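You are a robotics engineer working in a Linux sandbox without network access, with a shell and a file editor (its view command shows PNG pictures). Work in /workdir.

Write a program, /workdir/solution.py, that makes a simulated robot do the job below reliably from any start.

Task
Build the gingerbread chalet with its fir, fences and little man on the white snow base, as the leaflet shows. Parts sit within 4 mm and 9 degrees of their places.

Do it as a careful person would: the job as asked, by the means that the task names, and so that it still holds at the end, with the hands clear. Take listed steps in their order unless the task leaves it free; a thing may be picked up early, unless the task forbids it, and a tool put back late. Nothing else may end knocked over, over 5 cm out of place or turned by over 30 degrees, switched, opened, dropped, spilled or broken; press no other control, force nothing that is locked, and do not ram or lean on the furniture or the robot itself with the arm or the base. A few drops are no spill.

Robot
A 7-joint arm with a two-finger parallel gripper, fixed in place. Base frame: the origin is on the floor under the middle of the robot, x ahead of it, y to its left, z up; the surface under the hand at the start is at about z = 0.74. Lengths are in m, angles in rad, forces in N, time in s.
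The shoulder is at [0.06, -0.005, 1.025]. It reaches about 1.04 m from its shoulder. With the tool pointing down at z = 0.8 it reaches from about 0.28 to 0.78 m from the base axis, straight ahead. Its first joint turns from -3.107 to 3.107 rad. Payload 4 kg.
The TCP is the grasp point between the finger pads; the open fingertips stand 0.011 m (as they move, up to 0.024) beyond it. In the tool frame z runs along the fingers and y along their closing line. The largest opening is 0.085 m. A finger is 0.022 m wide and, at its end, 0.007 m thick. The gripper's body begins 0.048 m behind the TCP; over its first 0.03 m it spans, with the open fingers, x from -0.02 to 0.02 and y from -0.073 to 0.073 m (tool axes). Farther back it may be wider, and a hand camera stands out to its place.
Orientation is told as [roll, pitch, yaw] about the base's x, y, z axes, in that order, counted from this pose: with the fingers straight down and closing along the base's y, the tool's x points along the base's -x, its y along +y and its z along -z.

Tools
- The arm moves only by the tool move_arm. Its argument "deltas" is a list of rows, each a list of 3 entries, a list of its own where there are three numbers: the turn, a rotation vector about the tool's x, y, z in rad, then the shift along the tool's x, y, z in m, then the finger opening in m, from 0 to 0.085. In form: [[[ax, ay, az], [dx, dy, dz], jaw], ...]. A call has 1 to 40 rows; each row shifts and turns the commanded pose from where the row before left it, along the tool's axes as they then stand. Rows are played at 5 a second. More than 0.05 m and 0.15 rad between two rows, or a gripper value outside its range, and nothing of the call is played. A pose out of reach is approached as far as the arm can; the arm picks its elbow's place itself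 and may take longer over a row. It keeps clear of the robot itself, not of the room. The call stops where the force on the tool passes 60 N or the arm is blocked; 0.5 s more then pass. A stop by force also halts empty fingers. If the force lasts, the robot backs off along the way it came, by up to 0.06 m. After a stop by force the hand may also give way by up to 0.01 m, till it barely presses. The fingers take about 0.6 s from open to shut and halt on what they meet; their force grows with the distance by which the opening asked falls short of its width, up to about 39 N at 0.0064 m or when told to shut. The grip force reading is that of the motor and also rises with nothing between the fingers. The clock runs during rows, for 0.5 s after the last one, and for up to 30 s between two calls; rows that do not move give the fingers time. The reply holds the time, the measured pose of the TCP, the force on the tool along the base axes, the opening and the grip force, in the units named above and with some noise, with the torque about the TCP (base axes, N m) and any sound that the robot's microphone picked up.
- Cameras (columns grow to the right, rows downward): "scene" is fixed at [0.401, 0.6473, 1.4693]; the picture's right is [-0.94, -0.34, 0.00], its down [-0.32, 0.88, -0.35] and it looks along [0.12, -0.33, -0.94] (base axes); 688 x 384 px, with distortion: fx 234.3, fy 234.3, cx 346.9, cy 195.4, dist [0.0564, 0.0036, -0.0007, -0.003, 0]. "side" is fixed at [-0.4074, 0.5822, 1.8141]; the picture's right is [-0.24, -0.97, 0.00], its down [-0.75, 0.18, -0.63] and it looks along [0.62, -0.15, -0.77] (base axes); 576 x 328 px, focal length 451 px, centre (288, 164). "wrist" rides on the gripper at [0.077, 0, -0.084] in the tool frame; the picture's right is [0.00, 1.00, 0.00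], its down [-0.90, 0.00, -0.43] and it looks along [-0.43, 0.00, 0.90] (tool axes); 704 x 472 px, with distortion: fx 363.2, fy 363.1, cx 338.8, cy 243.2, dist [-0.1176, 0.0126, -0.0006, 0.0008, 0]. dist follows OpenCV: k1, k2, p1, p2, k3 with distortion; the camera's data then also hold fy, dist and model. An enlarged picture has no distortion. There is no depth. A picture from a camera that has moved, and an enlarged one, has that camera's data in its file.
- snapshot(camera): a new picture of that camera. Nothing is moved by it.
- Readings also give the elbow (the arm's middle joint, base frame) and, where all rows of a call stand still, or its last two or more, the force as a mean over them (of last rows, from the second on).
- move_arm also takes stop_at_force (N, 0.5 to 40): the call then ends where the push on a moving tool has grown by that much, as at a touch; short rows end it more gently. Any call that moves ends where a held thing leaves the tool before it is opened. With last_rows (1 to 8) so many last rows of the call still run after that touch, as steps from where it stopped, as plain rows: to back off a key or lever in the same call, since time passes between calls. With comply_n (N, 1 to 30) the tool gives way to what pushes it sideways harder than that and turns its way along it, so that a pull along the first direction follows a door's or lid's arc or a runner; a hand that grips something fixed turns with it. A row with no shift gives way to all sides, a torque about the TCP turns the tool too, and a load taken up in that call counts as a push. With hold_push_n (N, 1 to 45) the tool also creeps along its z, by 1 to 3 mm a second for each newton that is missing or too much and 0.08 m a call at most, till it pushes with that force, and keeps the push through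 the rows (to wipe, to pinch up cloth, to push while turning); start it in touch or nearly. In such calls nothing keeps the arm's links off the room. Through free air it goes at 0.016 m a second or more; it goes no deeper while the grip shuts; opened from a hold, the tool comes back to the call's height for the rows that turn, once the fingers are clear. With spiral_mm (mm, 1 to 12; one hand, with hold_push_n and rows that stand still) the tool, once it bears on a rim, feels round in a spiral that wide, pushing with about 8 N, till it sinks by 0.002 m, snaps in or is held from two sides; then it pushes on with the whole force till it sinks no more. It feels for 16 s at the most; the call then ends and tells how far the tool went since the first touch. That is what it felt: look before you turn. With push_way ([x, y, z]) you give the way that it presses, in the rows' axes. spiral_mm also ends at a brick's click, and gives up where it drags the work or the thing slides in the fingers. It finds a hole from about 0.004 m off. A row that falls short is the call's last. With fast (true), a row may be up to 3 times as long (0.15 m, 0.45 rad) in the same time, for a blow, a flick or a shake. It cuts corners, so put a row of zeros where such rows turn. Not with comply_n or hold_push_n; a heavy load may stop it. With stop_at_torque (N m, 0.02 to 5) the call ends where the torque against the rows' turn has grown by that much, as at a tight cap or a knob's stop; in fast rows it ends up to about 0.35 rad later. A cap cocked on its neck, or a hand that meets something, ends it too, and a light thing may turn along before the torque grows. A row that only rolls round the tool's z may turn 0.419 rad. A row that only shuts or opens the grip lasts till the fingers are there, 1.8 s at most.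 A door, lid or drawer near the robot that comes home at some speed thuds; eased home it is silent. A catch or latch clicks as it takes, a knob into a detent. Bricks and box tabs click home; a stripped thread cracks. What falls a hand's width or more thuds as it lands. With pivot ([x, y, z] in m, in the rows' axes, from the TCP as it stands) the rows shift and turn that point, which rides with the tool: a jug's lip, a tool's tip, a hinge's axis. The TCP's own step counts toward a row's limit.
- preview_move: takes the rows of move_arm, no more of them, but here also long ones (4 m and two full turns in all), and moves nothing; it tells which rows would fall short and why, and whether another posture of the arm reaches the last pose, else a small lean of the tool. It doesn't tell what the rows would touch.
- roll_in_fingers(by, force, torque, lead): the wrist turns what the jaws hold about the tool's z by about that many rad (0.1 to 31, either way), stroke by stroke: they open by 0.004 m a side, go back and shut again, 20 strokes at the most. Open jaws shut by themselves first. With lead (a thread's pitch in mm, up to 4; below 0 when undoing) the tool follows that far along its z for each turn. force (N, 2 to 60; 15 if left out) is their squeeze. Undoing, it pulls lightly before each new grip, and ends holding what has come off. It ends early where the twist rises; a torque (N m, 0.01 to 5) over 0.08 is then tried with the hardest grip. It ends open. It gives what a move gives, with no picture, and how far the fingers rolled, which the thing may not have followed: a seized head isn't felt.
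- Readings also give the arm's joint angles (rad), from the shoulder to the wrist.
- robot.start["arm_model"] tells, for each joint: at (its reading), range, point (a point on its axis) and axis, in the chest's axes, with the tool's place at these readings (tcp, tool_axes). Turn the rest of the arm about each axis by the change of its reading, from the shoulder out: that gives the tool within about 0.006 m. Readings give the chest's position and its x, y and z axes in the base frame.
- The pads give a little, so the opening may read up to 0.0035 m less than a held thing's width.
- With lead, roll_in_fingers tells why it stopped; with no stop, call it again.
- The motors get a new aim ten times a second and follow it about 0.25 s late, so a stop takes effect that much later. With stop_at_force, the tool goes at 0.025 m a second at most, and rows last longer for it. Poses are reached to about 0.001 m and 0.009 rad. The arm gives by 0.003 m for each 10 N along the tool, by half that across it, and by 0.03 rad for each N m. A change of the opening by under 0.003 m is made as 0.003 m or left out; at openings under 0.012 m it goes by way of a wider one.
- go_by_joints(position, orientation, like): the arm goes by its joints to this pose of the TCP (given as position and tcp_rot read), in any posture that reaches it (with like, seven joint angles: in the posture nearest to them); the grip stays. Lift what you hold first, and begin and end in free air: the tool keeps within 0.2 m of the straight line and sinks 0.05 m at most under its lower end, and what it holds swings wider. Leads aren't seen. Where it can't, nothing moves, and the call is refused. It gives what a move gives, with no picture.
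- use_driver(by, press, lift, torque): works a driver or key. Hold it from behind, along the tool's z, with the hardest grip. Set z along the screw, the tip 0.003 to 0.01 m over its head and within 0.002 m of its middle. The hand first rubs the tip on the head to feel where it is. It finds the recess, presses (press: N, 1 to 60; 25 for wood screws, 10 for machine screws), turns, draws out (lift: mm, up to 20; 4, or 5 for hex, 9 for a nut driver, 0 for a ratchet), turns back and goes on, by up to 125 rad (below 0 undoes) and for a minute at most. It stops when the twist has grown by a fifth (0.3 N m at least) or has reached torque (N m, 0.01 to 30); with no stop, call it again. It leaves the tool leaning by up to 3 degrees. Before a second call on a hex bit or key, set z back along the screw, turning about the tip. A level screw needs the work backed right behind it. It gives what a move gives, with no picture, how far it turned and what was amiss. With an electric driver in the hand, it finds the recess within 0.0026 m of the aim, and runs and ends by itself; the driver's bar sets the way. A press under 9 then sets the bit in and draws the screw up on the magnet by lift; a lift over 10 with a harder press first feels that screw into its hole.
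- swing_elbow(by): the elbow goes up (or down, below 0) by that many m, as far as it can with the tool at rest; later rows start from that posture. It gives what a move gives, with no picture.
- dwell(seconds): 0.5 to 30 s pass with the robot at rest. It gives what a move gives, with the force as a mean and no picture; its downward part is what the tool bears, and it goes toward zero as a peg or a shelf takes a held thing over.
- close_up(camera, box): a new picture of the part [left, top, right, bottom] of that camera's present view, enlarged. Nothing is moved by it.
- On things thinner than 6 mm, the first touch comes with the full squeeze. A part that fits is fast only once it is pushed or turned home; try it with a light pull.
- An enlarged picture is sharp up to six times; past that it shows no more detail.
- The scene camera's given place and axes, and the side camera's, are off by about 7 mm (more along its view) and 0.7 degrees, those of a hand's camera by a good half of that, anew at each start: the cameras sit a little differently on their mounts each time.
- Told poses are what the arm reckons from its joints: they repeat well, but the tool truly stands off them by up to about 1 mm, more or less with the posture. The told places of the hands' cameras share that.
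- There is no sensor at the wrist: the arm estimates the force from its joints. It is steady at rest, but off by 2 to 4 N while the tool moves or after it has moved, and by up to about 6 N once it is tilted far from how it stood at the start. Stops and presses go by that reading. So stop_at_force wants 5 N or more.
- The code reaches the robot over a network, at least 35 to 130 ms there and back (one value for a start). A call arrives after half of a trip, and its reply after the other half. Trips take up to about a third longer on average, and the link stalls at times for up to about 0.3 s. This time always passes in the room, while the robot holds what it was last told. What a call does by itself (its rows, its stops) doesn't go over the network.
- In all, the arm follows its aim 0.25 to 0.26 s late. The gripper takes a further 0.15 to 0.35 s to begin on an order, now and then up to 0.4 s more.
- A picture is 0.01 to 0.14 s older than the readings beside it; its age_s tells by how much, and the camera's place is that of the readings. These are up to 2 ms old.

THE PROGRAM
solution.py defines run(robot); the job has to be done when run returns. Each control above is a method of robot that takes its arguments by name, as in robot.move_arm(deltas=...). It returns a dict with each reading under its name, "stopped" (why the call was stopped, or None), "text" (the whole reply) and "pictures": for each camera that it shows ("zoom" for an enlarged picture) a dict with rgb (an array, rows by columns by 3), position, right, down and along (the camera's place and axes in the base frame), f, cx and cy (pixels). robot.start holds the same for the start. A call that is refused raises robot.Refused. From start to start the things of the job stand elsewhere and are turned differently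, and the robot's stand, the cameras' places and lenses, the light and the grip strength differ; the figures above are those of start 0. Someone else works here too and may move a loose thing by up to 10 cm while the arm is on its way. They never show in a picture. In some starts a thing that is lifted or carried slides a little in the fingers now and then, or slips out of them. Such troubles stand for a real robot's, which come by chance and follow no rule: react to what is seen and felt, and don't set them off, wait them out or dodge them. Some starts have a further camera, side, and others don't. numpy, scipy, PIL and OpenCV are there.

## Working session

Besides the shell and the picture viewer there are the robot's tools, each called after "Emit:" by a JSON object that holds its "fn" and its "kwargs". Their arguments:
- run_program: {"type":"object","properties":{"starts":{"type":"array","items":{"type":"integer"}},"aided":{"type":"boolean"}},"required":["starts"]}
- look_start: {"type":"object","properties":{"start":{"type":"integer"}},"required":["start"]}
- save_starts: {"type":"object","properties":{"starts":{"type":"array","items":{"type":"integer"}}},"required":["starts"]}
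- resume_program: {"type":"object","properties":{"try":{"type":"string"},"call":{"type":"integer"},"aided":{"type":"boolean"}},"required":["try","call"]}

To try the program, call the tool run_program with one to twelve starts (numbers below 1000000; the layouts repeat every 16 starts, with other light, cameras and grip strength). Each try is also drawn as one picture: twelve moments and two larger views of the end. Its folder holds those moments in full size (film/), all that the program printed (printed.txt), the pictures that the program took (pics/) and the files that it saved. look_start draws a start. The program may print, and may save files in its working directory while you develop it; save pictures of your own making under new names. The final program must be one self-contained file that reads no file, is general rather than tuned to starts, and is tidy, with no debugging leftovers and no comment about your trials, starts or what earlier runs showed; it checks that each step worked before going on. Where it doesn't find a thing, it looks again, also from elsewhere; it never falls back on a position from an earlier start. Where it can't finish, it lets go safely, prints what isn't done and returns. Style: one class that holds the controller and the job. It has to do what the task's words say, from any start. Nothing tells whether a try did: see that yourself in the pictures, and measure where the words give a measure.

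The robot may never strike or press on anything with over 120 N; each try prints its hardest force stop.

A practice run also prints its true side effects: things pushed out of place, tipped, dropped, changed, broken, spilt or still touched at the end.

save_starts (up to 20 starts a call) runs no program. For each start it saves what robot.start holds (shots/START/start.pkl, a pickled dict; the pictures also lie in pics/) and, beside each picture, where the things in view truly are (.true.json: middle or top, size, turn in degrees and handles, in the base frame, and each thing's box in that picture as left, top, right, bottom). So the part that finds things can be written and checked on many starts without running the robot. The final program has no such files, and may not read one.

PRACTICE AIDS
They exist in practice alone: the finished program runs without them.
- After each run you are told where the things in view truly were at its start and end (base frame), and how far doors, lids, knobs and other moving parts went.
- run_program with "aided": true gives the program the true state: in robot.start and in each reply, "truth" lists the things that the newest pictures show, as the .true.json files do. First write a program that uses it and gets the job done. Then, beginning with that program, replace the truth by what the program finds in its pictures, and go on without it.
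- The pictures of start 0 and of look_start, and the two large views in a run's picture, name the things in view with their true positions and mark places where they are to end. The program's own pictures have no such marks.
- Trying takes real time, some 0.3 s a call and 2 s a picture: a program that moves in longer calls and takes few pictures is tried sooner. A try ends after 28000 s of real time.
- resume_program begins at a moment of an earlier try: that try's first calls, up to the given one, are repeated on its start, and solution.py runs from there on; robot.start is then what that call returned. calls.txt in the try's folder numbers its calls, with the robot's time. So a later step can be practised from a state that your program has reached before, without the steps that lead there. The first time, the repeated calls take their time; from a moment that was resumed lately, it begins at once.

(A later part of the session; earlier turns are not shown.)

Emit:
{"fn": "run_program", "kwargs": {"starts": [36,37,38,39,40,41,42,43,44,45,46,47]}}

```text
start 36: the program ran to its end; ended at 1009 s after 666 calls; force stops 0; side effects: none; picture: runs/034_start36/film.png
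truly, at the start (base frame, m): snow base middle [0.444, 0.34, 0.765], turned 37.0 degrees; gingerbread gable middle [0.299, 0.527, 0.805], turned -45.0 degrees; gingerbread wall middle [0.222, 0.449, 0.781], turned -45.0 degrees; gingerbread roof middle [0.199, 0.597, 0.791], turned -45.0 degrees; white chocolate fence middle [0.599, 0.119, 0.772], turned -45.0 degrees; gingerbread gable middle [0.337, 0.567, 0.805], turned -45.0 degrees; gingerbread wall middle [0.26, 0.488, 0.781], turned -45.0 degrees; gingerbread roof middle [0.241, 0.64, 0.791], turned -45.0 degrees; white chocolate fence middle [0.637, 0.159, 0.772], turned -45.0 degrees; candy stick middle [0.15, 0.548, 0.766], turned -127.0 degrees; chocolate door middle [0.676, 0.198, 0.779], turned -45.0 degrees; fir half with a split top middle [0.573, 0.257, 0.79], turned -45.0 degrees; fir half with a split foot middle [0.612, 0.296, 0.799], turned -45.0 degrees; gingerbread man middle [0.513, 0.197, 0.787], turned -45.0 degrees; chalet board middle [0.413, 0.359, 0.752], turned -45.0 degrees
truly, at the end (base frame, m): snow base middle [0.444, 0.34, 0.765], turned 37.0 degrees; gingerbread gable middle [0.378, 0.378, 0.819], turned -143.0 degrees; gingerbread wall middle [0.435, 0.371, 0.795], turned -53.0 degrees; gingerbread roof middle [0.427, 0.365, 0.847], turned 127.0 degrees; white chocolate fence middle [0.424, 0.238, 0.786], turned 37.0 degrees; gingerbread gable middle [0.426, 0.314, 0.819], turned -143.0 degrees; gingerbread wall middle [0.37, 0.323, 0.795], turned -53.0 degrees; gingerbread roof middle [0.377, 0.327, 0.847], turned -53.0 degrees; white chocolate fence middle [0.5, 0.295, 0.786], turned 37.0 degrees; candy stick middle [0.402, 0.346, 0.88], turned -143.0 degrees; chocolate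 door middle [0.435, 0.303, 0.793], turned 37.0 degrees; fir half with a split top middle [0.486, 0.415, 0.804], turned 37.0 degrees; fir half with a split foot middle [0.486, 0.415, 0.813], turned 127.0 degrees; gingerbread man middle [0.537, 0.347, 0.801], turned 37.0 degrees; chalet leaflet middle [0.627, 0.58, 0.873], turned -55.0 degrees; chalet board middle [0.413, 0.359, 0.752], turned -45.0 degrees
The chalet is built.

start 37: the program ran to its end; ended at 1093 s after 694 calls; force stops 0; side effects: none; picture: runs/034_start37/film.png
truly, at the start (base frame, m): snow base middle [0.501, 0.054, 0.765], turned -8.0 degrees; gingerbread gable middle [0.531, 0.219, 0.805], turned -90.0 degrees; gingerbread wall middle [0.421, 0.219, 0.781], turned -90.0 degrees; gingerbread roof middle [0.511, 0.339, 0.791], turned -90.0 degrees; white chocolate fence middle [0.451, -0.281, 0.772], turned -90.0 degrees; gingerbread gable middle [0.586, 0.219, 0.805], turned -90.0 degrees; gingerbread wall middle [0.476, 0.219, 0.781], turned -90.0 degrees; gingerbread roof middle [0.571, 0.339, 0.791], turned -90.0 degrees; white chocolate fence middle [0.506, -0.281, 0.772], turned -90.0 degrees; candy stick middle [0.441, 0.339, 0.766], turned -152.0 degrees; chocolate door middle [0.561, -0.281, 0.779], turned -90.0 degrees; fir half with a split top middle [0.531, -0.166, 0.79], turned -90.0 degrees; fir half with a split foot middle [0.586, -0.166, 0.799], turned -90.0 degrees; gingerbread man middle [0.446, -0.166, 0.787], turned -90.0 degrees; chalet board middle [0.491, 0.019, 0.752], turned -90.0 degrees; chalet leaflet middle [0.755, 0.111, 0.873], turned -89.0 degrees
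truly, at the end (base frame, m): snow base middle [0.501, 0.054, 0.765], turned -8.0 degrees; gingerbread gable middle [0.481, 0.128, 0.819], turned 172.0 degrees; gingerbread wall middle [0.514, 0.083, 0.795], turned -98.0 degrees; gingerbread roof middle [0.506, 0.084, 0.847], turned 82.0 degrees; white chocolate fence middle [0.413, -0.004, 0.786], turned -8.0 degrees; gingerbread gable middle [0.47, 0.048, 0.819], turned 172.0 degrees; gingerbread wall middle [0.435, 0.094, 0.795], turned -98.0 degrees; gingerbread roof middle [0.444, 0.093, 0.847], turned -98.0 degrees; white chocolate fence middle [0.508, -0.018, 0.786], turned -8.0 degrees; candy stick middle [0.475, 0.088, 0.88], turned -97.0 degrees; chocolate door middle [0.468, 0.035, 0.793], turned -8.0 degrees; fir half with a split top middle [0.583, 0.077, 0.804], turned -8.0 degrees; fir half with a split foot middle [0.583, 0.078, 0.813], turned 82.0 degrees; gingerbread man middle [0.572, -0.007, 0.801], turned -8.0 degrees; chalet leaflet middle [0.755, 0.111, 0.873], turned -89.0 degrees; chalet board middle [0.491, 0.019, 0.752], turned -90.0 degrees
The chalet is built.

start 38: the program ran to its end; ended at 1197 s after 782 calls; force stops 0; side effects: none; picture: runs/034_start38/film.png
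truly, at the start (base frame, m): snow base middle [0.407, 0.449, 0.765], turned -45.0 degrees; gingerbread gable middle [0.287, 0.612, 0.805], turned -45.0 degrees; gingerbread wall middle [0.209, 0.534, 0.781], turned -45.0 degrees; gingerbread roof middle [0.188, 0.682, 0.791], turned -45.0 degrees; white chocolate fence middle [0.583, 0.201, 0.772], turned -45.0 degrees; gingerbread gable middle [0.325, 0.65, 0.805], turned -45.0 degrees; gingerbread wall middle [0.248, 0.573, 0.781], turned -45.0 degrees; gingerbread roof middle [0.23, 0.725, 0.791], turned -45.0 degrees; white chocolate fence middle [0.622, 0.24, 0.772], turned -45.0 degrees; candy stick middle [0.138, 0.633, 0.766], turned -116.0 degrees; chocolate door middle [0.661, 0.279, 0.779], turned -45.0 degrees; fir half with a split top middle [0.559, 0.339, 0.79], turned -45.0 degrees; fir half with a split foot middle [0.598, 0.378, 0.799], turned -45.0 degrees; gingerbread man middle [0.499, 0.279, 0.787], turned -45.0 degrees; chalet board middle [0.4, 0.442, 0.752], turned -45.0 degrees
truly, at the end (base frame, m): snow base middle [0.407, 0.449, 0.765], turned -45.0 degrees; gingerbread gable middle [0.435, 0.52, 0.819], turned -45.0 degrees; gingerbread wall middle [0.435, 0.463, 0.795], turned -135.0 degrees; gingerbread roof middle [0.429, 0.469, 0.847], turned 45.0 degrees; white chocolate fence middle [0.302, 0.455, 0.786], turned -45.0 degrees; gingerbread gable middle [0.379, 0.463, 0.819], turned -45.0 degrees; gingerbread wall middle [0.378, 0.52, 0.795], turned -135.0 degrees; gingerbread roof middle [0.385, 0.514, 0.847], turned -135.0 degrees; white chocolate fence middle [0.369, 0.387, 0.786], turned -45.0 degrees; candy stick middle [0.407, 0.491, 0.88], turned -117.0 degrees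; chocolate door middle [0.369, 0.454, 0.793], turned -45.0 degrees; fir half with a split top middle [0.487, 0.418, 0.804], turned -45.0 degrees; fir half with a split foot middle [0.487, 0.418, 0.813], turned 45.0 degrees; gingerbread man middle [0.427, 0.358, 0.801], turned -45.0 degrees; chalet board middle [0.4, 0.442, 0.752], turned -45.0 degrees; chalet leaflet middle [0.659, 0.613, 0.873], turned -49.0 degrees
The chalet is built.

start 39: the program ran to its end; ended at 950 s after 663 calls; force stops 0; side effects: none; picture: runs/034_start39/film.png
truly, at the start (base frame, m): snow base middle [0.499, -0.216, 0.765], turned -87.0 degrees; gingerbread gable middle [0.521, -0.015, 0.805], turned -87.0 degrees; gingerbread wall middle [0.411, -0.019, 0.781], turned -87.0 degrees; gingerbread roof middle [0.495, 0.104, 0.791], turned -87.0 degrees; white chocolate fence middle [0.463, -0.518, 0.772], turned -87.0 degrees; gingerbread gable middle [0.576, -0.012, 0.805], turned -87.0 degrees; gingerbread wall middle [0.466, -0.017, 0.781], turned -87.0 degrees; gingerbread roof middle [0.555, 0.107, 0.791], turned -87.0 degrees; white chocolate fence middle [0.518, -0.515, 0.772], turned -87.0 degrees; candy stick middle [0.425, 0.101, 0.766], turned -158.0 degrees; chocolate door middle [0.573, -0.513, 0.779], turned -87.0 degrees; fir half with a split top middle [0.538, -0.399, 0.79], turned -87.0 degrees; fir half with a split foot middle [0.593, -0.397, 0.799], turned -87.0 degrees; gingerbread man middle [0.453, -0.403, 0.787], turned -87.0 degrees; chalet board middle [0.49, -0.216, 0.752], turned -87.0 degrees
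truly, at the end (base frame, m): snow base middle [0.5, -0.216, 0.765], turned -87.0 degrees; gingerbread gable middle [0.569, -0.182, 0.819], turned -88.0 degrees; gingerbread wall middle [0.53, -0.224, 0.795], turned 2.0 degrees; gingerbread roof middle [0.528, -0.153, 0.847], turned -178.0 degrees; white chocolate fence middle [0.426, -0.14, 0.786], turned -87.0 degrees; gingerbread gable middle [0.488, -0.186, 0.819], turned -87.0 degrees; gingerbread wall middle [0.526, -0.145, 0.795], turned 3.0 degrees; gingerbread roof middle [0.531, -0.215, 0.847], turned 2.0 degrees; white chocolate fence middle [0.43, -0.236, 0.786], turned -87.0 degrees; candy stick middle [0.529, -0.184, 0.88], turned -177.0 degrees; chocolate door middle [0.475, -0.186, 0.793], turned -88.0 degrees; fir half with a split top middle [0.538, -0.292, 0.804], turned -87.0 degrees; fir half with a split foot middle [0.538, -0.292, 0.813], turned 3.0 degrees; gingerbread man middle [0.452, -0.296, 0.801], turned -87.0 degrees; chalet board middle [0.49, -0.216, 0.752], turned -87.0 degrees; chalet leaflet middle [0.782, -0.268, 0.873], turned -87.0 degrees
The chalet is built.

start 40: the program ran to its end; ended at 959 s after 635 calls; force stops 0; side effects: none; picture: runs/034_start40/film.png
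truly, at the start (base frame, m): snow base middle [0.442, 0.343, 0.765], turned -45.0 degrees; gingerbread gable middle [0.322, 0.506, 0.805], turned -45.0 degrees; gingerbread wall middle [0.244, 0.428, 0.781], turned -45.0 degrees; gingerbread roof middle [0.223, 0.576, 0.791], turned -45.0 degrees; white chocolate fence middle [0.619, 0.095, 0.772], turned -45.0 degrees; gingerbread gable middle [0.361, 0.544, 0.805], turned -45.0 degrees; gingerbread wall middle [0.283, 0.467, 0.781], turned -45.0 degrees; gingerbread roof middle [0.265, 0.619, 0.791], turned -45.0 degrees; white chocolate fence middle [0.658, 0.134, 0.772], turned -45.0 degrees; candy stick middle [0.173, 0.527, 0.766], turned -116.0 degrees; chocolate door middle [0.697, 0.173, 0.779], turned -45.0 degrees; fir half with a split top middle [0.594, 0.233, 0.79], turned -45.0 degrees; fir half with a split foot middle [0.633, 0.272, 0.799], turned -45.0 degrees; gingerbread man middle [0.534, 0.173, 0.787], turned -45.0 degrees
truly, at the end (base frame, m): snow base middle [0.442, 0.343, 0.765], turned -45.0 degrees; gingerbread gable middle [0.47, 0.414, 0.819], turned 135.0 degrees; gingerbread wall middle [0.471, 0.358, 0.795], turned -135.0 degrees; gingerbread roof middle [0.464, 0.364, 0.847], turned 45.0 degrees; white chocolate fence middle [0.337, 0.349, 0.786], turned -45.0 degrees; gingerbread gable middle [0.414, 0.358, 0.819], turned 135.0 degrees; gingerbread wall middle [0.414, 0.414, 0.795], turned -135.0 degrees; gingerbread roof middle [0.42, 0.408, 0.847], turned -135.0 degrees; white chocolate fence middle [0.405, 0.281, 0.786], turned -45.0 degrees; candy stick middle [0.442, 0.386, 0.88], turned 135.0 degrees; chocolate door middle [0.404, 0.347, 0.793], turned -45.0 degrees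; fir half with a split top middle [0.522, 0.312, 0.804], turned -45.0 degrees; fir half with a split foot middle [0.522, 0.312, 0.813], turned 45.0 degrees; gingerbread man middle [0.462, 0.252, 0.801], turned -45.0 degrees; chalet board middle [0.435, 0.336, 0.752], turned -45.0 degrees; chalet leaflet middle [0.668, 0.546, 0.873], turned -31.0 degrees
The chalet is built.

start 41: the program ran to its end; ended at 1183 s after 769 calls; force stops 0; side effects: none; picture: runs/034_start41/film.png
truly, at the start (base frame, m): snow base middle [0.592, 0.358, 0.765], turned -43.0 degrees; gingerbread gable middle [0.449, 0.514, 0.805], turned -45.0 degrees; gingerbread wall middle [0.371, 0.437, 0.781], turned -45.0 degrees; gingerbread roof middle [0.35, 0.585, 0.791], turned -45.0 degrees; white chocolate fence middle [0.745, 0.104, 0.772], turned -45.0 degrees; gingerbread gable middle [0.488, 0.553, 0.805], turned -45.0 degrees; gingerbread wall middle [0.41, 0.476, 0.781], turned -45.0 degrees; gingerbread roof middle [0.393, 0.628, 0.791], turned -45.0 degrees; white chocolate fence middle [0.784, 0.143, 0.772], turned -45.0 degrees; candy stick middle [0.301, 0.536, 0.766], turned -127.0 degrees; chocolate door middle [0.823, 0.182, 0.779], turned -45.0 degrees; fir half with a split top middle [0.721, 0.242, 0.79], turned -45.0 degrees; fir half with a split foot middle [0.76, 0.281, 0.799], turned -45.0 degrees; gingerbread man middle [0.661, 0.182, 0.787], turned -45.0 degrees
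truly, at the end (base frame, m): snow base middle [0.592, 0.358, 0.765], turned -43.0 degrees; gingerbread gable middle [0.563, 0.371, 0.819], turned 137.0 degrees; gingerbread wall middle [0.621, 0.374, 0.795], turned -133.0 degrees; gingerbread roof middle [0.568, 0.422, 0.847], turned -133.0 degrees; white chocolate fence middle [0.487, 0.36, 0.786], turned -43.0 degrees; gingerbread gable middle [0.618, 0.43, 0.819], turned 137.0 degrees; gingerbread wall middle [0.562, 0.428, 0.795], turned -132.0 degrees; gingerbread roof middle [0.614, 0.38, 0.847], turned 47.0 degrees; white chocolate fence middle [0.558, 0.295, 0.786], turned -43.0 degrees; candy stick middle [0.591, 0.401, 0.88], turned -43.0 degrees; chocolate door middle [0.554, 0.361, 0.793], turned -43.0 degrees; fir half with a split top middle [0.673, 0.331, 0.804], turned -43.0 degrees; fir half with a split foot middle [0.674, 0.331, 0.813], turned 48.0 degrees; gingerbread man middle [0.616, 0.268, 0.801], turned -43.0 degrees; chalet board middle [0.562, 0.345, 0.752], turned -45.0 degrees; chalet leaflet middle [0.742, 0.617, 0.873], turned -29.0 degrees
The chalet is built.

start 42: the program ran to its end; ended at 1106 s after 735 calls; force stops 0; side effects: none; picture: runs/034_start42/film.png
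truly, at the start (base frame, m): snow base middle [0.412, 0.464, 0.765], turned 61.0 degrees; gingerbread gable middle [0.293, 0.6, 0.805], turned -44.0 degrees; gingerbread wall middle [0.216, 0.522, 0.781], turned -44.0 degrees; gingerbread roof middle [0.194, 0.67, 0.791], turned -44.0 degrees; white chocolate fence middle [0.594, 0.193, 0.772], turned -44.0 degrees; gingerbread gable middle [0.332, 0.64, 0.805], turned -44.0 degrees; gingerbread wall middle [0.255, 0.561, 0.781], turned -44.0 degrees; gingerbread roof middle [0.236, 0.713, 0.791], turned -44.0 degrees; white chocolate fence middle [0.633, 0.232, 0.772], turned -44.0 degrees; candy stick middle [0.145, 0.62, 0.766], turned -119.0 degrees; chocolate door middle [0.671, 0.272, 0.779], turned -44.0 degrees; fir half with a split top middle [0.568, 0.331, 0.79], turned -44.0 degrees; fir half with a split foot middle [0.607, 0.37, 0.799], turned -44.0 degrees; gingerbread man middle [0.508, 0.27, 0.787], turned -44.0 degrees; chalet board middle [0.408, 0.432, 0.752], turned -44.0 degrees
truly, at the end (base frame, m): snow base middle [0.412, 0.464, 0.765], turned 61.0 degrees; gingerbread gable middle [0.336, 0.471, 0.819], turned -118.0 degrees; gingerbread wall middle [0.39, 0.488, 0.795], turned 152.0 degrees; gingerbread roof middle [0.386, 0.479, 0.847], turned 152.0 degrees; white chocolate fence middle [0.436, 0.362, 0.786], turned 61.0 degrees; gingerbread gable middle [0.406, 0.433, 0.819], turned -118.0 degrees; gingerbread wall middle [0.352, 0.417, 0.795], turned 151.0 degrees; gingerbread roof middle [0.356, 0.425, 0.847], turned -28.0 degrees; white chocolate fence middle [0.482, 0.447, 0.786], turned 61.0 degrees; candy stick middle [0.371, 0.452, 0.88], turned -84.0 degrees; chocolate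 door middle [0.418, 0.426, 0.793], turned 61.0 degrees; fir half with a split top middle [0.419, 0.55, 0.804], turned 61.0 degrees; fir half with a split foot middle [0.418, 0.55, 0.813], turned -29.0 degrees; gingerbread man middle [0.493, 0.509, 0.801], turned 62.0 degrees; chalet board middle [0.408, 0.432, 0.752], turned -44.0 degrees; chalet leaflet middle [0.679, 0.581, 0.873], turned -40.0 degrees
The chalet is built.

start 43: the program ran to its end; ended at 945 s after 644 calls; force stops 0; side effects: none; picture: runs/034_start43/film.png
truly, at the start (base frame, m): snow base middle [0.471, 0.306, 0.765], turned -44.0 degrees; gingerbread gable middle [0.347, 0.465, 0.805], turned -44.0 degrees; gingerbread wall middle [0.271, 0.386, 0.781], turned -44.0 degrees; gingerbread roof middle [0.246, 0.533, 0.791], turned -44.0 degrees; white chocolate fence middle [0.654, 0.063, 0.772], turned -44.0 degrees; gingerbread gable middle [0.385, 0.505, 0.805], turned -44.0 degrees; gingerbread wall middle [0.309, 0.425, 0.781], turned -44.0 degrees; gingerbread roof middle [0.287, 0.577, 0.791], turned -44.0 degrees; white chocolate fence middle [0.692, 0.102, 0.772], turned -44.0 degrees; candy stick middle [0.198, 0.483, 0.766], turned -114.0 degrees; chocolate door middle [0.73, 0.142, 0.779], turned -44.0 degrees; fir half with a split top middle [0.626, 0.2, 0.79], turned -44.0 degrees; fir half with a split foot middle [0.663, 0.24, 0.799], turned -44.0 degrees; gingerbread man middle [0.567, 0.138, 0.787], turned -44.0 degrees; chalet board middle [0.464, 0.298, 0.752], turned -44.0 degrees
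truly, at the end (base frame, m): snow base middle [0.471, 0.306, 0.765], turned -44.0 degrees; gingerbread gable middle [0.497, 0.377, 0.819], turned 137.0 degrees; gingerbread wall middle [0.499, 0.321, 0.795], turned -133.0 degrees; gingerbread roof middle [0.447, 0.37, 0.847], turned -133.0 degrees; white chocolate fence middle [0.366, 0.309, 0.786], turned -43.0 degrees; gingerbread gable middle [0.442, 0.319, 0.819], turned 137.0 degrees; gingerbread wall middle [0.441, 0.376, 0.795], turned -133.0 degrees; gingerbread roof middle [0.493, 0.327, 0.847], turned 47.0 degrees; white chocolate fence middle [0.436, 0.242, 0.786], turned -44.0 degrees; candy stick middle [0.47, 0.349, 0.88], turned -43.0 degrees; chocolate door middle [0.433, 0.309, 0.793], turned -44.0 degrees; fir half with a split top middle [0.551, 0.277, 0.804], turned -43.0 degrees; fir half with a split foot middle [0.551, 0.277, 0.813], turned 47.0 degrees; gingerbread man middle [0.493, 0.215, 0.801], turned -43.0 degrees; chalet board middle [0.464, 0.298, 0.752], turned -44.0 degrees
The chalet is built.

start 44: the program ran to its end; ended at 1041 s after 686 calls; force stops 0; side effects: none; picture: runs/034_start44/film.png
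truly, at the start (base frame, m): snow base middle [0.535, 0.27, 0.765], turned 43.0 degrees; gingerbread gable middle [0.406, 0.483, 0.805], turned -46.0 degrees; gingerbread wall middle [0.327, 0.407, 0.781], turned -46.0 degrees; gingerbread roof middle [0.308, 0.556, 0.791], turned -46.0 degrees; white chocolate fence middle [0.695, 0.068, 0.772], turned -46.0 degrees; gingerbread gable middle [0.446, 0.522, 0.805], turned -46.0 degrees; gingerbread wall middle [0.366, 0.445, 0.781], turned -46.0 degrees; gingerbread roof middle [0.352, 0.597, 0.791], turned -46.0 degrees; white chocolate fence middle [0.735, 0.106, 0.772], turned -46.0 degrees; candy stick middle [0.258, 0.507, 0.766], turned -60.0 degrees; chocolate door middle [0.775, 0.144, 0.779], turned -46.0 degrees; fir half with a split top middle [0.673, 0.206, 0.79], turned -46.0 degrees; fir half with a split foot middle [0.713, 0.244, 0.799], turned -46.0 degrees; gingerbread man middle [0.612, 0.147, 0.787], turned -46.0 degrees
truly, at the end (base frame, m): snow base middle [0.535, 0.27, 0.765], turned 43.0 degrees; gingerbread gable middle [0.465, 0.301, 0.819], turned -137.0 degrees; gingerbread wall middle [0.522, 0.299, 0.795], turned 133.0 degrees; gingerbread roof middle [0.515, 0.293, 0.847], turned 133.0 degrees; white chocolate fence middle [0.525, 0.166, 0.786], turned 43.0 degrees; gingerbread gable middle [0.52, 0.242, 0.819], turned -137.0 degrees; gingerbread wall middle [0.463, 0.245, 0.795], turned 133.0 degrees; gingerbread roof middle [0.47, 0.25, 0.847], turned -47.0 degrees; white chocolate fence middle [0.596, 0.232, 0.786], turned 43.0 degrees; candy stick middle [0.492, 0.272, 0.88], turned -1.0 degrees; chocolate door middle [0.53, 0.233, 0.793], turned 43.0 degrees; fir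 half with a split top middle [0.568, 0.349, 0.804], turned 43.0 degrees; fir half with a split foot middle [0.568, 0.349, 0.813], turned -47.0 degrees; gingerbread man middle [0.626, 0.287, 0.801], turned 43.0 degrees; chalet board middle [0.516, 0.312, 0.752], turned -46.0 degrees; chalet leaflet middle [0.76, 0.481, 0.873], turned -47.0 degrees
The chalet is built.

start 45: the program ran to its end; ended at 3332 s after 2371 calls; force stops 0; side effects: chalet fir high broken; picture: runs/034_start45/film.png
truly, at the start (base frame, m): snow base middle [0.497, 0.328, 0.765], turned -148.0 degrees; gingerbread gable middle [0.398, 0.498, 0.805], turned -45.0 degrees; gingerbread wall middle [0.32, 0.42, 0.781], turned -45.0 degrees; gingerbread roof middle [0.299, 0.569, 0.791], turned -45.0 degrees; white chocolate fence middle [0.695, 0.088, 0.772], turned -45.0 degrees; gingerbread gable middle [0.437, 0.537, 0.805], turned -45.0 degrees; gingerbread wall middle [0.359, 0.459, 0.781], turned -45.0 degrees; gingerbread roof middle [0.341, 0.611, 0.791], turned -45.0 degrees; white chocolate fence middle [0.734, 0.127, 0.772], turned -45.0 degrees; candy stick middle [0.249, 0.519, 0.766], turned -65.0 degrees; chocolate door middle [0.773, 0.166, 0.779], turned -45.0 degrees; fir half with a split top middle [0.67, 0.226, 0.79], turned -45.0 degrees; fir half with a split foot middle [0.709, 0.265, 0.799], turned -45.0 degrees; gingerbread man middle [0.61, 0.166, 0.787], turned -45.0 degrees; chalet board middle [0.511, 0.328, 0.752], turned -45.0 degrees
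truly, at the end (base frame, m): snow base middle [0.497, 0.329, 0.765], turned -148.0 degrees; gingerbread gable middle [0.56, 0.285, 0.819], turned -148.0 degrees; gingerbread wall middle [0.573, 0.34, 0.795], turned -58.0 degrees; gingerbread roof middle [0.566, 0.335, 0.847], turned 122.0 degrees; white chocolate fence middle [0.527, 0.429, 0.786], turned -148.0 degrees; gingerbread gable middle [0.517, 0.354, 0.819], turned -148.0 degrees; gingerbread wall middle [0.505, 0.297, 0.795], turned -58.0 degrees; gingerbread roof middle [0.512, 0.303, 0.847], turned -58.0 degrees; white chocolate fence middle [0.445, 0.379, 0.786], turned -148.0 degrees; candy stick middle [0.539, 0.318, 0.88], turned 32.0 degrees; chocolate door middle [0.51, 0.364, 0.793], turned -148.0 degrees; fir half with a split top middle [0.447, 0.261, 0.804], turned 32.0 degrees; fir half with a split foot middle [11.18, 22.129, -59.953], turned 122.0 degrees; gingerbread man middle [0.404, 0.33, 0.801], turned -148.0 degrees; chalet board middle [0.511, 0.328, 0.752], turned -45.0 degrees
Not in place: upper_fir

start 46: the program ran to its end; ended at 924 s after 613 calls; force stops 0; side effects: none; picture: runs/034_start46/film.png
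truly, at the start (base frame, m): snow base middle [0.496, -0.139, 0.765], turned -89.0 degrees; gingerbread gable middle [0.521, 0.062, 0.805], turned -89.0 degrees; gingerbread wall middle [0.411, 0.059, 0.781], turned -89.0 degrees; gingerbread roof middle [0.498, 0.182, 0.791], turned -89.0 degrees; white chocolate fence middle [0.453, -0.44, 0.772], turned -89.0 degrees; gingerbread gable middle [0.576, 0.063, 0.805], turned -89.0 degrees; gingerbread wall middle [0.466, 0.061, 0.781], turned -89.0 degrees; gingerbread roof middle [0.558, 0.183, 0.791], turned -89.0 degrees; white chocolate fence middle [0.508, -0.438, 0.772], turned -89.0 degrees; candy stick middle [0.428, 0.18, 0.766], turned -159.0 degrees; chocolate door middle [0.563, -0.437, 0.779], turned -89.0 degrees; fir half with a split top middle [0.53, -0.323, 0.79], turned -89.0 degrees; fir half with a split foot middle [0.585, -0.321, 0.799], turned -89.0 degrees; gingerbread man middle [0.446, -0.325, 0.787], turned -89.0 degrees; chalet board middle [0.486, -0.139, 0.752], turned -89.0 degrees
truly, at the end (base frame, m): snow base middle [0.496, -0.139, 0.765], turned -89.0 degrees; gingerbread gable middle [0.565, -0.107, 0.819], turned 91.0 degrees; gingerbread wall middle [0.525, -0.067, 0.795], turned -179.0 degrees; gingerbread roof middle [0.525, -0.076, 0.847], turned -179.0 degrees; white chocolate fence middle [0.425, -0.062, 0.786], turned -89.0 degrees; gingerbread gable middle [0.486, -0.108, 0.819], turned 91.0 degrees; gingerbread wall middle [0.526, -0.148, 0.795], turned -179.0 degrees; gingerbread roof middle [0.527, -0.139, 0.847], turned 1.0 degrees; white chocolate fence middle [0.426, -0.158, 0.786], turned -89.0 degrees; candy stick middle [0.526, -0.107, 0.88], turned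 91.0 degrees; chocolate door middle [0.471, -0.109, 0.793], turned -89.0 degrees; fir half with a split top middle [0.533, -0.216, 0.804], turned -89.0 degrees; fir half with a split foot middle [0.533, -0.216, 0.813], turned 1.0 degrees; gingerbread man middle [0.447, -0.218, 0.801], turned -89.0 degrees; chalet board middle [0.486, -0.139, 0.752], turned -89.0 degrees
The chalet is built.

start 47: the program ran to its end; ended at 1437 s after 855 calls; force stops 0; side effects: none; picture: runs/034_start47/film.png
truly, at the start (base frame, m): snow base middle [0.442, 0.484, 0.765], turned -45.0 degrees; gingerbread gable middle [0.322, 0.647, 0.805], turned -45.0 degrees; gingerbread wall middle [0.244, 0.569, 0.781], turned -45.0 degrees; gingerbread roof middle [0.223, 0.718, 0.791], turned -45.0 degrees; white chocolate fence middle [0.619, 0.237, 0.772], turned -45.0 degrees; gingerbread gable middle [0.361, 0.686, 0.805], turned -45.0 degrees; gingerbread wall middle [0.283, 0.608, 0.781], turned -45.0 degrees; gingerbread roof middle [0.265, 0.76, 0.791], turned -45.0 degrees; white chocolate fence middle [0.658, 0.276, 0.772], turned -45.0 degrees; candy stick middle [0.173, 0.668, 0.766], turned -116.0 degrees; chocolate door middle [0.697, 0.315, 0.779], turned -45.0 degrees; fir half with a split top middle [0.594, 0.375, 0.79], turned -45.0 degrees; fir half with a split foot middle [0.633, 0.414, 0.799], turned -45.0 degrees; gingerbread man middle [0.534, 0.315, 0.787], turned -45.0 degrees; chalet board middle [0.435, 0.477, 0.752], turned -45.0 degrees
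truly, at the end (base frame, m): snow base middle [0.442, 0.484, 0.765], turned -45.0 degrees; gingerbread gable middle [0.413, 0.499, 0.819], turned -45.0 degrees; gingerbread wall middle [0.47, 0.499, 0.795], turned -135.0 degrees; gingerbread roof middle [0.42, 0.549, 0.847], turned -135.0 degrees; white chocolate fence middle [0.337, 0.49, 0.786], turned -45.0 degrees; gingerbread gable middle [0.471, 0.555, 0.819], turned -45.0 degrees; gingerbread wall middle [0.414, 0.555, 0.795], turned -135.0 degrees; gingerbread roof middle [0.464, 0.505, 0.847], turned 45.0 degrees; white chocolate fence middle [0.405, 0.422, 0.786], turned -45.0 degrees; candy stick middle [0.443, 0.527, 0.88], turned -105.0 degrees; chocolate door middle [0.194, 0.561, 0.756], turned -135.0 degrees; fir half with a split top middle [0.522, 0.454, 0.804], turned -46.0 degrees; fir half with a split foot middle [0.522, 0.454, 0.813], turned 45.0 degrees; gingerbread man middle [0.462, 0.393, 0.801], turned -45.0 degrees; chalet board middle [0.435, 0.477, 0.752], turned -45.0 degrees; chalet leaflet middle [0.699, 0.639, 0.873], turned -45.0 degrees
Not in place: door
```

```bash
cd /workdir; s=45; awk '/PICK c.*upper_fir/{f=1} f{print} /BRING c.*upper_fir/{if(f)exit}' runs/034_start$s/log.txt | grep -E "PICK|PUT|THREAD c|went_in|watch|mv c|FIND|grasp|TEXT|settle" | cut -c1-140 | head -70
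```

```text
  768 PICK c483 upper_fir [0 104 0] [0.00 -1.00 0.00] [1.00 0.00 -0.00] cost 0.24 True real 914
  781  settle 1 [-0.0 -0.5 0.7] [-5 2 -1] F [2.2 -0.7 0.3]
  789  grasp True 7.9/5.9 7.9/5.9 7.9/5.6 7.9/6.0
  791 PICK -> True
  791 PUT c500 upper_fir True
  799  watch [-0.15 0.31 -0.05][-0 -0 4] F [1.0 -0.3 1.1] 7.9/5.4
  802  watch [0.05 -0.02 -0.02][0 0 1] F [2.3 -0.3 0.9] 7.9/5.7
  804  watch [-0.01 0.01 0.02][-0 -0 -0] F [-0.2 -1.4 0.2] 7.9/5.7
  804  THREAD c508 76
  808  settle 1 [-0.4 0.2 -0.4] [-1 1 2] F [-0.3 -0.1 1.7]
  814  watch [0.19 0.03 -0.17][2 1 2] F [0.6 -1.2 0.1] 7.9/5.3
  814  went_in True [-0.17 71.65 2.01][2 1 -3]
  814  THREAD c512 70
  817  settle 3 [-0.1 0.0 -0.3] [2 -3 -1] F [0.2 -0.3 1.3]
  819  watch [-0.06 -0.05 0.02][-0 -0 -1] F [0.5 -0.7 1.1] 7.9/5.5
  819  went_in True [-0.54 66.71 2.90][1 1 -4]
  819  THREAD c518 43
  821  settle 0 [0.5 0.2 0.1] [1 -4 -3] F [-0.1 -0.7 1.1]
  823  watch [-0.17 -0.02 -0.90][8 3 -2] F [0.0 -0.7 3.4] 7.9/5.8
  823  went_in True [-0.42 40.99 2.16][9 6 -6]
  823  THREAD c521 32
  826  settle 1 [0.3 0.2 0.2] [-8 -0 3] F [1.3 -0.7 4.4]
  830 TEXT None | None ['heard: crash']
  830  watch [5.03 0.96 0.27][0 -0 59] F [0.2 0.2 2.0] 12.1/23.3
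  830  went_in False [4.84 27.73 0.26][-2 -4 57]
  831  watch [1.58 -0.21 -0.08][0 0 18] F [0.3 0.9 -0.7] 12.1/23.5
  837  settle 4 [-0.2 0.6 0.9] [-2 1 0] F [1.4 -0.7 1.4]
  840  watch [3.97 -0.26 -0.07][0 0 46] F [-1.1 0.4 1.0] 12.1/23.0
  840  went_in True [3.66 27.76 -0.10][-0 -1 44]
  840  THREAD c534 12.0
  842  settle 0 [-0.4 0.3 0.1] [-2 -3 3] F [-1.8 -0.6 0.4]
  845  watch [-0.09 0.05 -0.01][0 0 -1] F [0.3 -0.2 1.6] 12.1/23.3
  845  went_in True [0.21 8.63 -1.13][2 -0 -1]
  847  watch [-0.13 0.17 -0.01][-0 0 -1] F [1.4 -0.4 0.3] 12.1/22.5
  847  went_in True [-0.16 0.60 -0.35][2 -0 -2]
  847 PUT -> True
  856 FIND c546 upper_fir False 0.00 [0.00 0.00 0.00][0 0 0]
  865 FIND c551 upper_fir False 0.00 [0.00 0.00 0.00][0 0 0]
  943 FIND c592 upper_fir True 0.13 [-0.15 0.10 0.63][-3 0 -0]
  943 PICK c592 upper_fir [0 106 0] [0.00 -1.00 0.00] [1.00 0.00 -0.00] cost 0.20 True real 1111
  953  settle 0 [-0.2 -0.3 -0.8] [-2 -1 4] F [1.1 0.3 1.8]
 1058  grasp False
 1060 PICK -> False
 1090 FIND c707 upper_fir True 0.06 [-0.08 -0.16 -0.43][5 5 0]
 1090 PICK c707 upper_fir [0 106 0] [0.00 -1.00 0.00] [1.00 0.00 -0.00] cost 0.20 True real 1214
 1106  settle 0 [0.1 -0.5 -0.1] [-0 4 2] F [0.5 1.0 2.1]
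 1210  grasp False
 1212 PICK -> False
 1237 FIND c817 upper_fir True 0.04 [-0.03 -0.12 0.14][-2 -5 -1]
 1237 PICK c817 upper_fir [0 106 0] [0.00 -1.00 0.00] [1.00 0.00 -0.00] cost 0.20 True real 1311
 1252  settle 0 [-0.8 -0.4 -0.2] [-0 1 -4] F [1.7 0.9 1.3]
 1354  grasp False
 1356 PICK -> False
 1381 FIND c927 upper_fir True 0.11 [0.14 0.33 -0.09][-4 -1 -0]
 1381 PICK c927 upper_fir [0 106 0] [0.00 -1.00 0.00] [1.00 0.00 -0.00] cost 0.20 True real 1402
 1395  settle 0 [-0.5 -0.5 -0.1] [3 -1 3] F [0.9 0.2 1.6]
 1500  grasp False
 1503 PICK -> False
 1527 FIND c1037 upper_fir True 0.07 [-0.31 -0.05 0.07][1 -1 -1]
 1527 PICK c1037 upper_fir [0 106 0] [0.00 -1.00 0.00] [1.00 0.00 -0.00] cost 0.20 True real 1511
 1543  settle 1 [-0.2 0.0 0.7] [-1 3 -3] F [2.4 0.0 2.7]
 1646  grasp False
 1648 PICK -> False
 1673 FIND c1148 upper_fir True 0.07 [0.19 -0.22 0.34][-4 -1 3]
 1673 PICK c1148 upper_fir [0 106 0] [0.00 -1.00 0.00] [1.00 0.00 -0.00] cost 0.20 True real 1620
 1688  settle 0 [-0.0 -0.1 -0.1] [1 -3 -1] F [1.2 0.6 0.9]
 1790  grasp False
 1793 PICK -> False
 1818 FIND c1258 upper_fir True 0.09 [-0.11 0.20 -0.47][4 2 -3]
 1818 PICK c1258 upper_fir [0 106 0] [0.00 -1.00 0.00] [1.00 0.00 -0.00] cost 0.20 True real 1716
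```

```bash
cd /workdir && s=47; awk '/PICK c.*door/{f=1} f{print} /BRING c.*door/{if(f)exit}' runs/034_start$s/log.txt | grep -E "PICK|PUT|THREAD c|went_in|watch|mv c|FIND|grasp|TEXT|settle|BRING" | cut -c1-160 | head -50
```

```text
  318 PICK c225 door [0 51 13] [0.00 -0.94 -0.34] [0.00 -0.34 0.94] cost 0.76 True real 382
  343  settle 0 [0.5 0.4 -0.3] [-3 -3 -3] F [-1.2 0.6 1.1]
  348  grasp True 28.1/0.7 28.1/3.1 28.1/3.3 28.1/3.2 28.1/2.8
  350 PICK -> True
  350 PUT c240 door True
  372  watch [-0.14 0.03 -0.01][-2 0 1] F [-1.0 -0.8 -0.6] 28.1/3.2
  378  watch [0.01 -0.07 -0.02][0 -0 -1] F [0.7 -0.5 1.2] 28.1/3.6
  380  watch [0.04 -0.06 0.09][-3 0 1] F [0.0 0.1 0.2] 28.1/2.8
  380  THREAD c250 12.0
  384  settle 2 [-0.3 0.3 0.1] [-3 5 -2] F [1.0 0.0 -2.6]
  389  watch [-0.04 1.22 -0.10][2 -0 -2] F [-0.3 -2.0 2.8] 28.1/3.4
  389  went_in True [-0.35 11.44 -0.59][7 -1 -3]
  391  watch [-0.02 8.19 -0.33][10 -0 -0] F [0.7 0.1 4.5] 28.1/3.4
  391  went_in False [-0.82 9.75 -0.63][11 -2 -1]
  393 PUT -> False
  393 PUT c258 door True
  396  watch [-0.00 0.14 -0.09][5 0 0] F [-1.2 -0.3 0.2] 28.1/3.0
  401  watch [0.01 -0.14 0.09][-5 -0 -0] F [-1.3 -0.3 1.0] 28.1/2.4
  403  watch [0.02 0.03 -0.11][5 0 -0] F [0.4 0.2 0.9] 28.1/2.7
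  403  THREAD c266 12.0
  406  settle 0 [-0.1 -0.5 0.4] [-3 -2 -2] F [1.1 0.1 -0.3]
  411  watch [0.00 -0.33 -0.10][2 0 0] F [0.1 -1.2 1.3] 28.1/3.5
  411  went_in True [-0.37 9.20 0.26][3 -0 2]
  412  watch [0.07 4.05 -0.33][14 -0 -1] F [-1.2 -1.2 2.7] 28.1/4.0
  412  went_in False [-0.01 6.58 -0.43][19 -0 2]
  414 PUT -> False
  414 PUT c272 door False
  436  watch [0.00 -0.37 -0.03][2 0 0] F [-1.0 -0.4 1.0] 28.1/2.7
  442  watch [0.01 -0.02 -0.01][1 0 0] F [-0.3 1.0 0.6] 28.1/2.6
  444  watch [0.01 0.03 -0.01][0 -0 0] F [-0.4 -0.4 1.4] 28.1/2.7
  444  THREAD c282 8.0
  446  settle 0 [-0.4 -0.1 0.2] [-1 1 -0] F [1.7 -0.1 1.4]
  449  watch [0.03 -0.08 -0.00][-1 -0 -0] F [-1.1 -0.3 2.0] 28.1/3.0
  449  went_in True [0.32 4.23 0.11][-1 -2 2]
  451  watch [-0.00 0.44 -0.22][11 0 -0] F [-2.5 -1.5 3.9] 28.1/3.4
  451  went_in True [0.44 2.72 -0.83][14 -1 2]
  451 PUT -> True
  455 FIND c291 door False 0.00 [0.00 0.00 0.00][0 0 0]
  456 FIND c293 door False 0.00 [0.00 0.00 0.00][0 0 0]
  506 FIND c320 door True 0.40 [-1.61 0.26 -1.03][-7 43 -24]
  506 PICK c320 door [0 29 -22] [-0.00 -0.00 1.00] [0.00 -1.00 -0.00] cost 11.29 False real 746
  549  settle 0 [0.5 0.5 -0.6] [3 -3 4] F [-1.6 -1.4 0.8]
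  555  grasp True 28.1/0.7 28.1/2.9 28.1/2.7 28.1/2.6 28.1/3.3
  556 PICK -> True
  556 PUT c334 door False
  563  watch [0.13 -0.08 0.05][-5 -0 1] F [-0.2 -1.2 0.7] 28.1/2.9
  569  watch [-0.01 -0.01 -0.06][3 0 0] F [-1.2 -1.5 0.0] 28.1/2.5
  571  watch [-0.01 0.00 -0.01][-1 0 -0] F [-1.5 0.5 -0.2] 28.1/2.7
  572  watch [0.01 0.00 0.16][-4 0 0] F [-1.4 -0.7 0.4] 28.1/2.7
  572  went_in True [0.02 0.10 1.10][1 -0 2]
```

```bash
cd /workdir && for s in 36 37 38 39 40 41 42 43 44 45 46 47; do echo "== $s $(grep -m1 'PICK c.*upper_fir' runs/034_start$s/log.txt | cut -c22-75) $(awk '/PICK c.*upper_fir/{f=1} f&&/grasp/{print $NF; exit}' runs/034_start$s/log.txt)"; awk '/PICK c.*upper_fir/{f=1} f{print} /PUT ->/{if(f)exit}' runs/034_start$s/log.txt | awk '/THREAD c/{g=$NF} /settle/{st=$0} /watch/{w=$0} /went_in/{ if(g==43||g==32) print g, substr(st,8,60), "|", substr(w,14,50), "|", substr($0,16,40)}' | sed 's/ settle //; s/F //g'; done
```

```text
== 36 _fir [0 106 0] [0.00 -1.00 0.00] [1.00 0.00 -0.00] cos 8.2/4.4
434 [0.4 0.2 0.2] [5 -3 -3] [-1.0 0.0 0.6] | [0.25 -0.09 0.03][-0 0 3] [-0.3 -0.6 0.0] 8.2/3. | True [-0.26 39.34 2.65][4 3 0]
320 [-0.5 0.3 0.2] [-2 -1 1] [-1.0 -0.2 -0.8] | [0.74 0.40 0.11][-1 0 8] [-0.2 1.3 -1.9] 8.2/3.8 | True [1.38 29.94 0.15][-0 -3 10]
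== 37 _fir [0 106 0] [0.00 -1.00 0.00] [1.00 0.00 -0.00] cos 8.0/4.0
432 [0.2 -0.3 -0.2] [-3 -3 -5] [-1.5 0.0 0.3] | [0.18 -0.04 0.03][-0 -1 2] [-1.1 0.0 1.9] 8.0/3. | True [-0.58 39.44 2.91][-3 4 -1]
320 [0.1 0.3 0.4] [-2 -4 -3] [-0.6 -0.6 0.9] | [0.81 0.01 0.17][-1 -1 10] [-1.3 -2.8 -0.5] 8.0/ | True [0.45 28.36 -0.17][-2 1 11]
== 38 _fir [0 106 0] [0.00 -1.00 0.00] [1.00 0.00 -0.00] cos 8.0/5.2
431 [-0.1 -0.2 0.3] [-1 1 -3] [-0.8 -0.4 -0.3] | [-0.20 -0.04 0.02][-0 -0 -2] [-0.7 -0.4 0.4] 8.0 | True [-0.04 39.06 2.65][-1 3 -3]
321 [-0.4 0.0 0.1] [-2 5 -2] [0.9 -0.3 -0.7] | [-0.11 0.04 0.07][-1 -1 -1] [1.8 -1.4 0.3] 8.0/5 | True [0.05 28.50 0.31][0 -3 5]
== 39 _fir [0 106 0] [0.00 -1.00 0.00] [1.00 0.00 -0.00] cos 8.1/2.4
431 [0.1 0.1 0.1] [-2 7 1] [2.0 1.1 -2.2] | [-0.14 -0.05 -0.02][0 -0 -1] [1.6 2.1 -1.3] 8.1/ | True [0.63 39.42 2.95][-2 -1 5]
322 [0.4 -0.3 -0.3] [-1 -3 -2] [0.0 0.8 -2.4] | [-0.01 0.01 0.09][-1 -1 0] [-1.5 -0.1 -0.9] 8.1/ | True [-0.38 28.64 0.40][-2 1 -2]
== 40 _fir [0 106 0] [0.00 -1.00 0.00] [1.00 0.00 -0.00] cos 8.1/3.5
430 [-0.5 0.3 -0.1] [-2 4 -2] [-0.4 0.6 0.9] | [0.05 0.01 -0.01][0 -0 1] [-0.6 0.7 0.3] 8.1/3.7 | True [0.25 39.43 3.41][-2 2 5]
321 [-0.4 -0.2 0.3] [-5 -0 -2] [-1.2 -1.3 -0.4] | [0.03 0.07 0.08][-1 -0 0] [-1.2 -1.0 0.1] 8.1/3. | True [0.60 28.80 -0.22][4 -3 5]
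== 41 _fir [-11 103 0] [0.50 -0.87 0.00] [-0.87 -0.50 0.00]  7.9/5.2
== 42 _fir [0 106 0] [0.00 -1.00 0.00] [1.00 0.00 -0.00] cos 8.0/3.8
434 [0.5 -0.1 0.6] [-1 -6 1] [-0.3 0.0 1.1] | [-0.00 -0.08 -0.65][7 2 0] [-0.1 -1.0 0.9] 8.0/4 | True [-0.09 39.47 2.67][6 1 -6]
320 [-0.2 -0.4 -0.3] [-3 -6 -2] [-0.2 -0.9 -0.9] | [0.45 -0.01 0.32][-3 -1 5] [1.7 0.0 -0.5] 8.0/4. | True [0.49 28.25 0.88][-6 1 2]
== 43 _fir [0 106 0] [0.00 -1.00 0.00] [1.00 0.00 -0.00] cos 7.9/6.0
433 [0.1 -0.4 -0.4] [1 6 1] [0.2 -0.5 -2.1] | [0.11 -0.02 -0.05][1 0 1] [-0.7 0.7 -0.5] 7.9/5. | True [0.83 39.62 3.22][1 -1 7]
320 [0.4 0.1 -0.3] [0 -1 -3] [0.9 0.2 -1.6] | [0.22 0.08 -0.06][1 0 2] [0.4 0.0 -1.4] 7.9/5.9 | True [0.41 28.80 0.10][2 1 4]
== 44 _fir [0 106 0] [0.00 -1.00 0.00] [1.00 0.00 -0.00] cos 8.0/3.4
430 [-0.2 -0.2 0.2] [-1 -3 -0] [1.0 -0.6 0.7] | [0.18 -0.01 -0.56][5 2 2] [0.4 -0.5 0.4] 8.0/3.9 | True [0.25 39.91 2.58][4 2 -1]
321 [-0.1 0.1 -0.4] [2 1 -2] [1.7 -1.3 0.1] | [0.91 0.08 0.26][-2 -1 10] [1.0 -1.2 -0.4] 8.0/4 | True [1.14 28.48 0.37][1 -1 10]
== 45 _fir [0 104 0] [0.00 -1.00 0.00] [1.00 0.00 -0.00] cos 7.9/6.0
430 [0.5 0.2 0.1] [1 -4 -3] [-0.1 -0.7 1.1] | [-0.17 -0.02 -0.90][8 3 -2] [0.0 -0.7 3.4] 7.9/5 | True [-0.42 40.99 2.16][9 6 -6]
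321 [0.3 0.2 0.2] [-8 -0 3] [1.3 -0.7 4.4] | [5.03 0.96 0.27][0 -0 59] [0.2 0.2 2.0] 12.1/23. | False [4.84 27.73 0.26][-2 -4 57]
324 [-0.2 0.6 0.9] [-2 1 0] [1.4 -0.7 1.4] | [3.97 -0.26 -0.07][0 0 46] [-1.1 0.4 1.0] 12.1/2 | True [3.66 27.76 -0.10][-0 -1 44]
== 46 _fir [0 106 0] [0.00 -1.00 0.00] [1.00 0.00 -0.00] cos 8.0/5.3
430 [-0.3 0.4 -0.2] [3 -3 -0] [0.9 -0.5 -0.6] | [0.21 -0.00 0.00][-0 0 2] [-0.7 0.6 -0.3] 8.0/5. | True [0.46 39.71 2.83][3 0 1]
320 [0.2 -0.1 0.2] [2 -3 -4] [-1.0 3.1 -1.2] | [0.40 0.32 0.00][-0 0 5] [-0.1 0.1 -0.8] 8.0/5.4 | True [0.44 29.32 0.14][1 -3 3]
== 47 _fir [0 104 0] [0.00 -1.00 0.00] [1.00 0.00 -0.00] cos 7.9/4.6
430 [-0.4 0.2 -0.3] [2 7 1] [-1.3 -0.6 1.3] | [-0.12 -0.05 0.02][-0 -0 -1] [-1.4 -0.3 0.6] 7.9 | True [-0.27 39.27 3.45][-3 -0 -3]
321 [0.5 -0.3 -0.3] [-4 -2 -2] [-1.7 -1.3 -1.4] | [0.12 0.04 0.05][-1 -0 1] [-1.5 1.2 0.4] 7.9/4.5 | True [0.36 28.40 0.05][1 -0 7]
```

```bash
cd /workdir && s=45; awk '/PICK c.*upper_fir/{f=1} f{print} /PUT ->/{if(f)exit}' runs/034_start$s/log.txt | grep -E "fit|THREAD c" | cut -c1-100 | head -40; grep -E "FIND.*lower_fir" runs/034_start45/log.txt runs/033_start33/log.txt runs/033_start28/log.txt
```

```text
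  776 fit165 L[85] upper_fir 0.80/92 [0.70 0.00 -0.77][3 6 -0]
  799 fit166 L[86] upper_fir* 0.97/75 [-0.00 0.00 -0.05][-0 -0 -0]
  799 fit167 L[86] upper_fir* 0.84/73 [-0.15 0.31 0.00][-0 -0 4]
  799 fit168 L[86] base 0.96/149 [0.69 0.18 0.17][0 0 1]
  802 fit169 L[87] upper_fir* 1.00/55 [-0.00 0.00 -0.02][0 0 0]
  802 fit170 L[87] upper_fir* 0.65/55 [0.05 -0.02 -0.00][0 0 1]
  802 fit171 L[87] upper_fir* 0.68/55 [0.05 -0.03 -0.00][0 0 1]
  802 fit172 L[87] base 0.98/130 [-0.41 -0.13 0.14][0 -0 -2]
  804 fit173 L[88] upper_fir* 0.72/51 [0.00 -0.00 0.02][-0 -0 -0]
  804 fit174 L[88] upper_fir* 0.72/51 [-0.01 0.01 0.00][-0 -0 -0]
  804 fit175 L[88] base 0.98/125 [0.19 0.18 0.13][0 -0 -0]
  804  THREAD c508 76
  814 fit176 L[89] upper_fir* 0.75/58 [-0.00 0.00 -0.17][2 1 0]
  814 fit177 L[89] upper_fir* 0.76/58 [0.19 0.03 -0.00][0 0 2]
  814  THREAD c512 70
  819 fit178 L[90] upper_fir* 0.78/58 [0.00 -0.00 0.02][-0 -0 0]
  819 fit179 L[90] upper_fir* 0.83/58 [-0.06 -0.05 0.00][-0 -0 -1]
  819  THREAD c518 43
  823 fit180 L[91] upper_fir* 0.68/54 [-0.00 0.00 -0.90][8 3 0]
  823 fit181 L[91] upper_fir* 0.95/54 [-0.16 -0.03 -0.00][0 0 -2]
  823  THREAD c521 32
  830 fit182 L[92] upper_fir* 0.19/73 [0.00 0.00 0.27][0 -0 -0]
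  830 fit183 L[92] upper_fir* 0.04/74 [2.14 -0.97 -0.00][0 -0 24]
  830 fit184 L[92] upper_fir* 0.29/75 [5.03 0.96 -0.00][0 -0 59]
  831 fit185 L[93] upper_fir* 0.24/82 [-0.00 0.00 -0.08][0 0 -0]
  831 fit186 L[93] upper_fir* 0.40/84 [1.58 -0.21 -0.00][0 0 18]
  831 fit187 L[93] base 0.87/113 [-0.25 -0.16 0.03][0 -0 -0]
  840 fit188 L[94] upper_fir* 0.35/71 [-0.00 0.00 -0.06][0 0 0]
  840 fit189 L[94] upper_fir* 0.41/71 [3.97 -0.26 -0.00][0 0 46]
  840  THREAD c534 12.0
  845 fit190 L[95] upper_fir* 0.35/67 [-0.00 0.00 -0.01][0 0 -0]
  845 fit191 L[95] upper_fir* 0.29/67 [-0.09 0.05 -0.00][0 0 -1]
  847 fit192 L[96] upper_fir* 0.30/64 [-0.00 -0.00 -0.01][-0 0 0]
  847 fit193 L[96] upper_fir* 0.26/64 [-0.13 0.17 -0.00][0 -0 -1]
runs/034_start45/log.txt:  768 FIND c483 lower_fir True 0.30 [-1.09 0.09 0.57][-0 3 -1]
runs/033_start33/log.txt:  779 FIND c507 lower_fir True 0.18 [0.11 0.58 0.39][1 6 2]
runs/033_start28/log.txt:  930 FIND c602 lower_fir True 0.26 [0.68 0.61 -0.13][-2 3 -3]
```

```bash
cd /workdir && python3 - <<'E'
import cv2,numpy as np
ims=[cv2.imread(f'runs/034_start45/L{n:03d}.png') for n in (88,90,91,92)]
print([i.shape for i in ims])
H=620
ims=[cv2.resize(i,(int(i.shape[1]*H/i.shape[0]),H),interpolation=cv2.INTER_CUBIC) for i in ims]
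cv2.imwrite('v/a.png',np.hstack(ims))
print(np.hstack(ims).shape)
E
grep -n "" runs/034_start45/calls.txt | sed -n 519,527p | cut -c1-200
```

```text
[(474, 704, 3), (474, 704, 3), (474, 704, 3), (474, 704, 3)]
(620, 3680, 3)
519:519 821.0 s move_arm
520:520 822.6 s move_arm
521:521 822.7 s close_up
522:522 825.0 s move_arm
523:523 825.9 s move_arm
524:524 829.5 s move_arm
525:525 829.6 s close_up
526:526 830.9 s move_arm
527:527 831.0 s close_up
```

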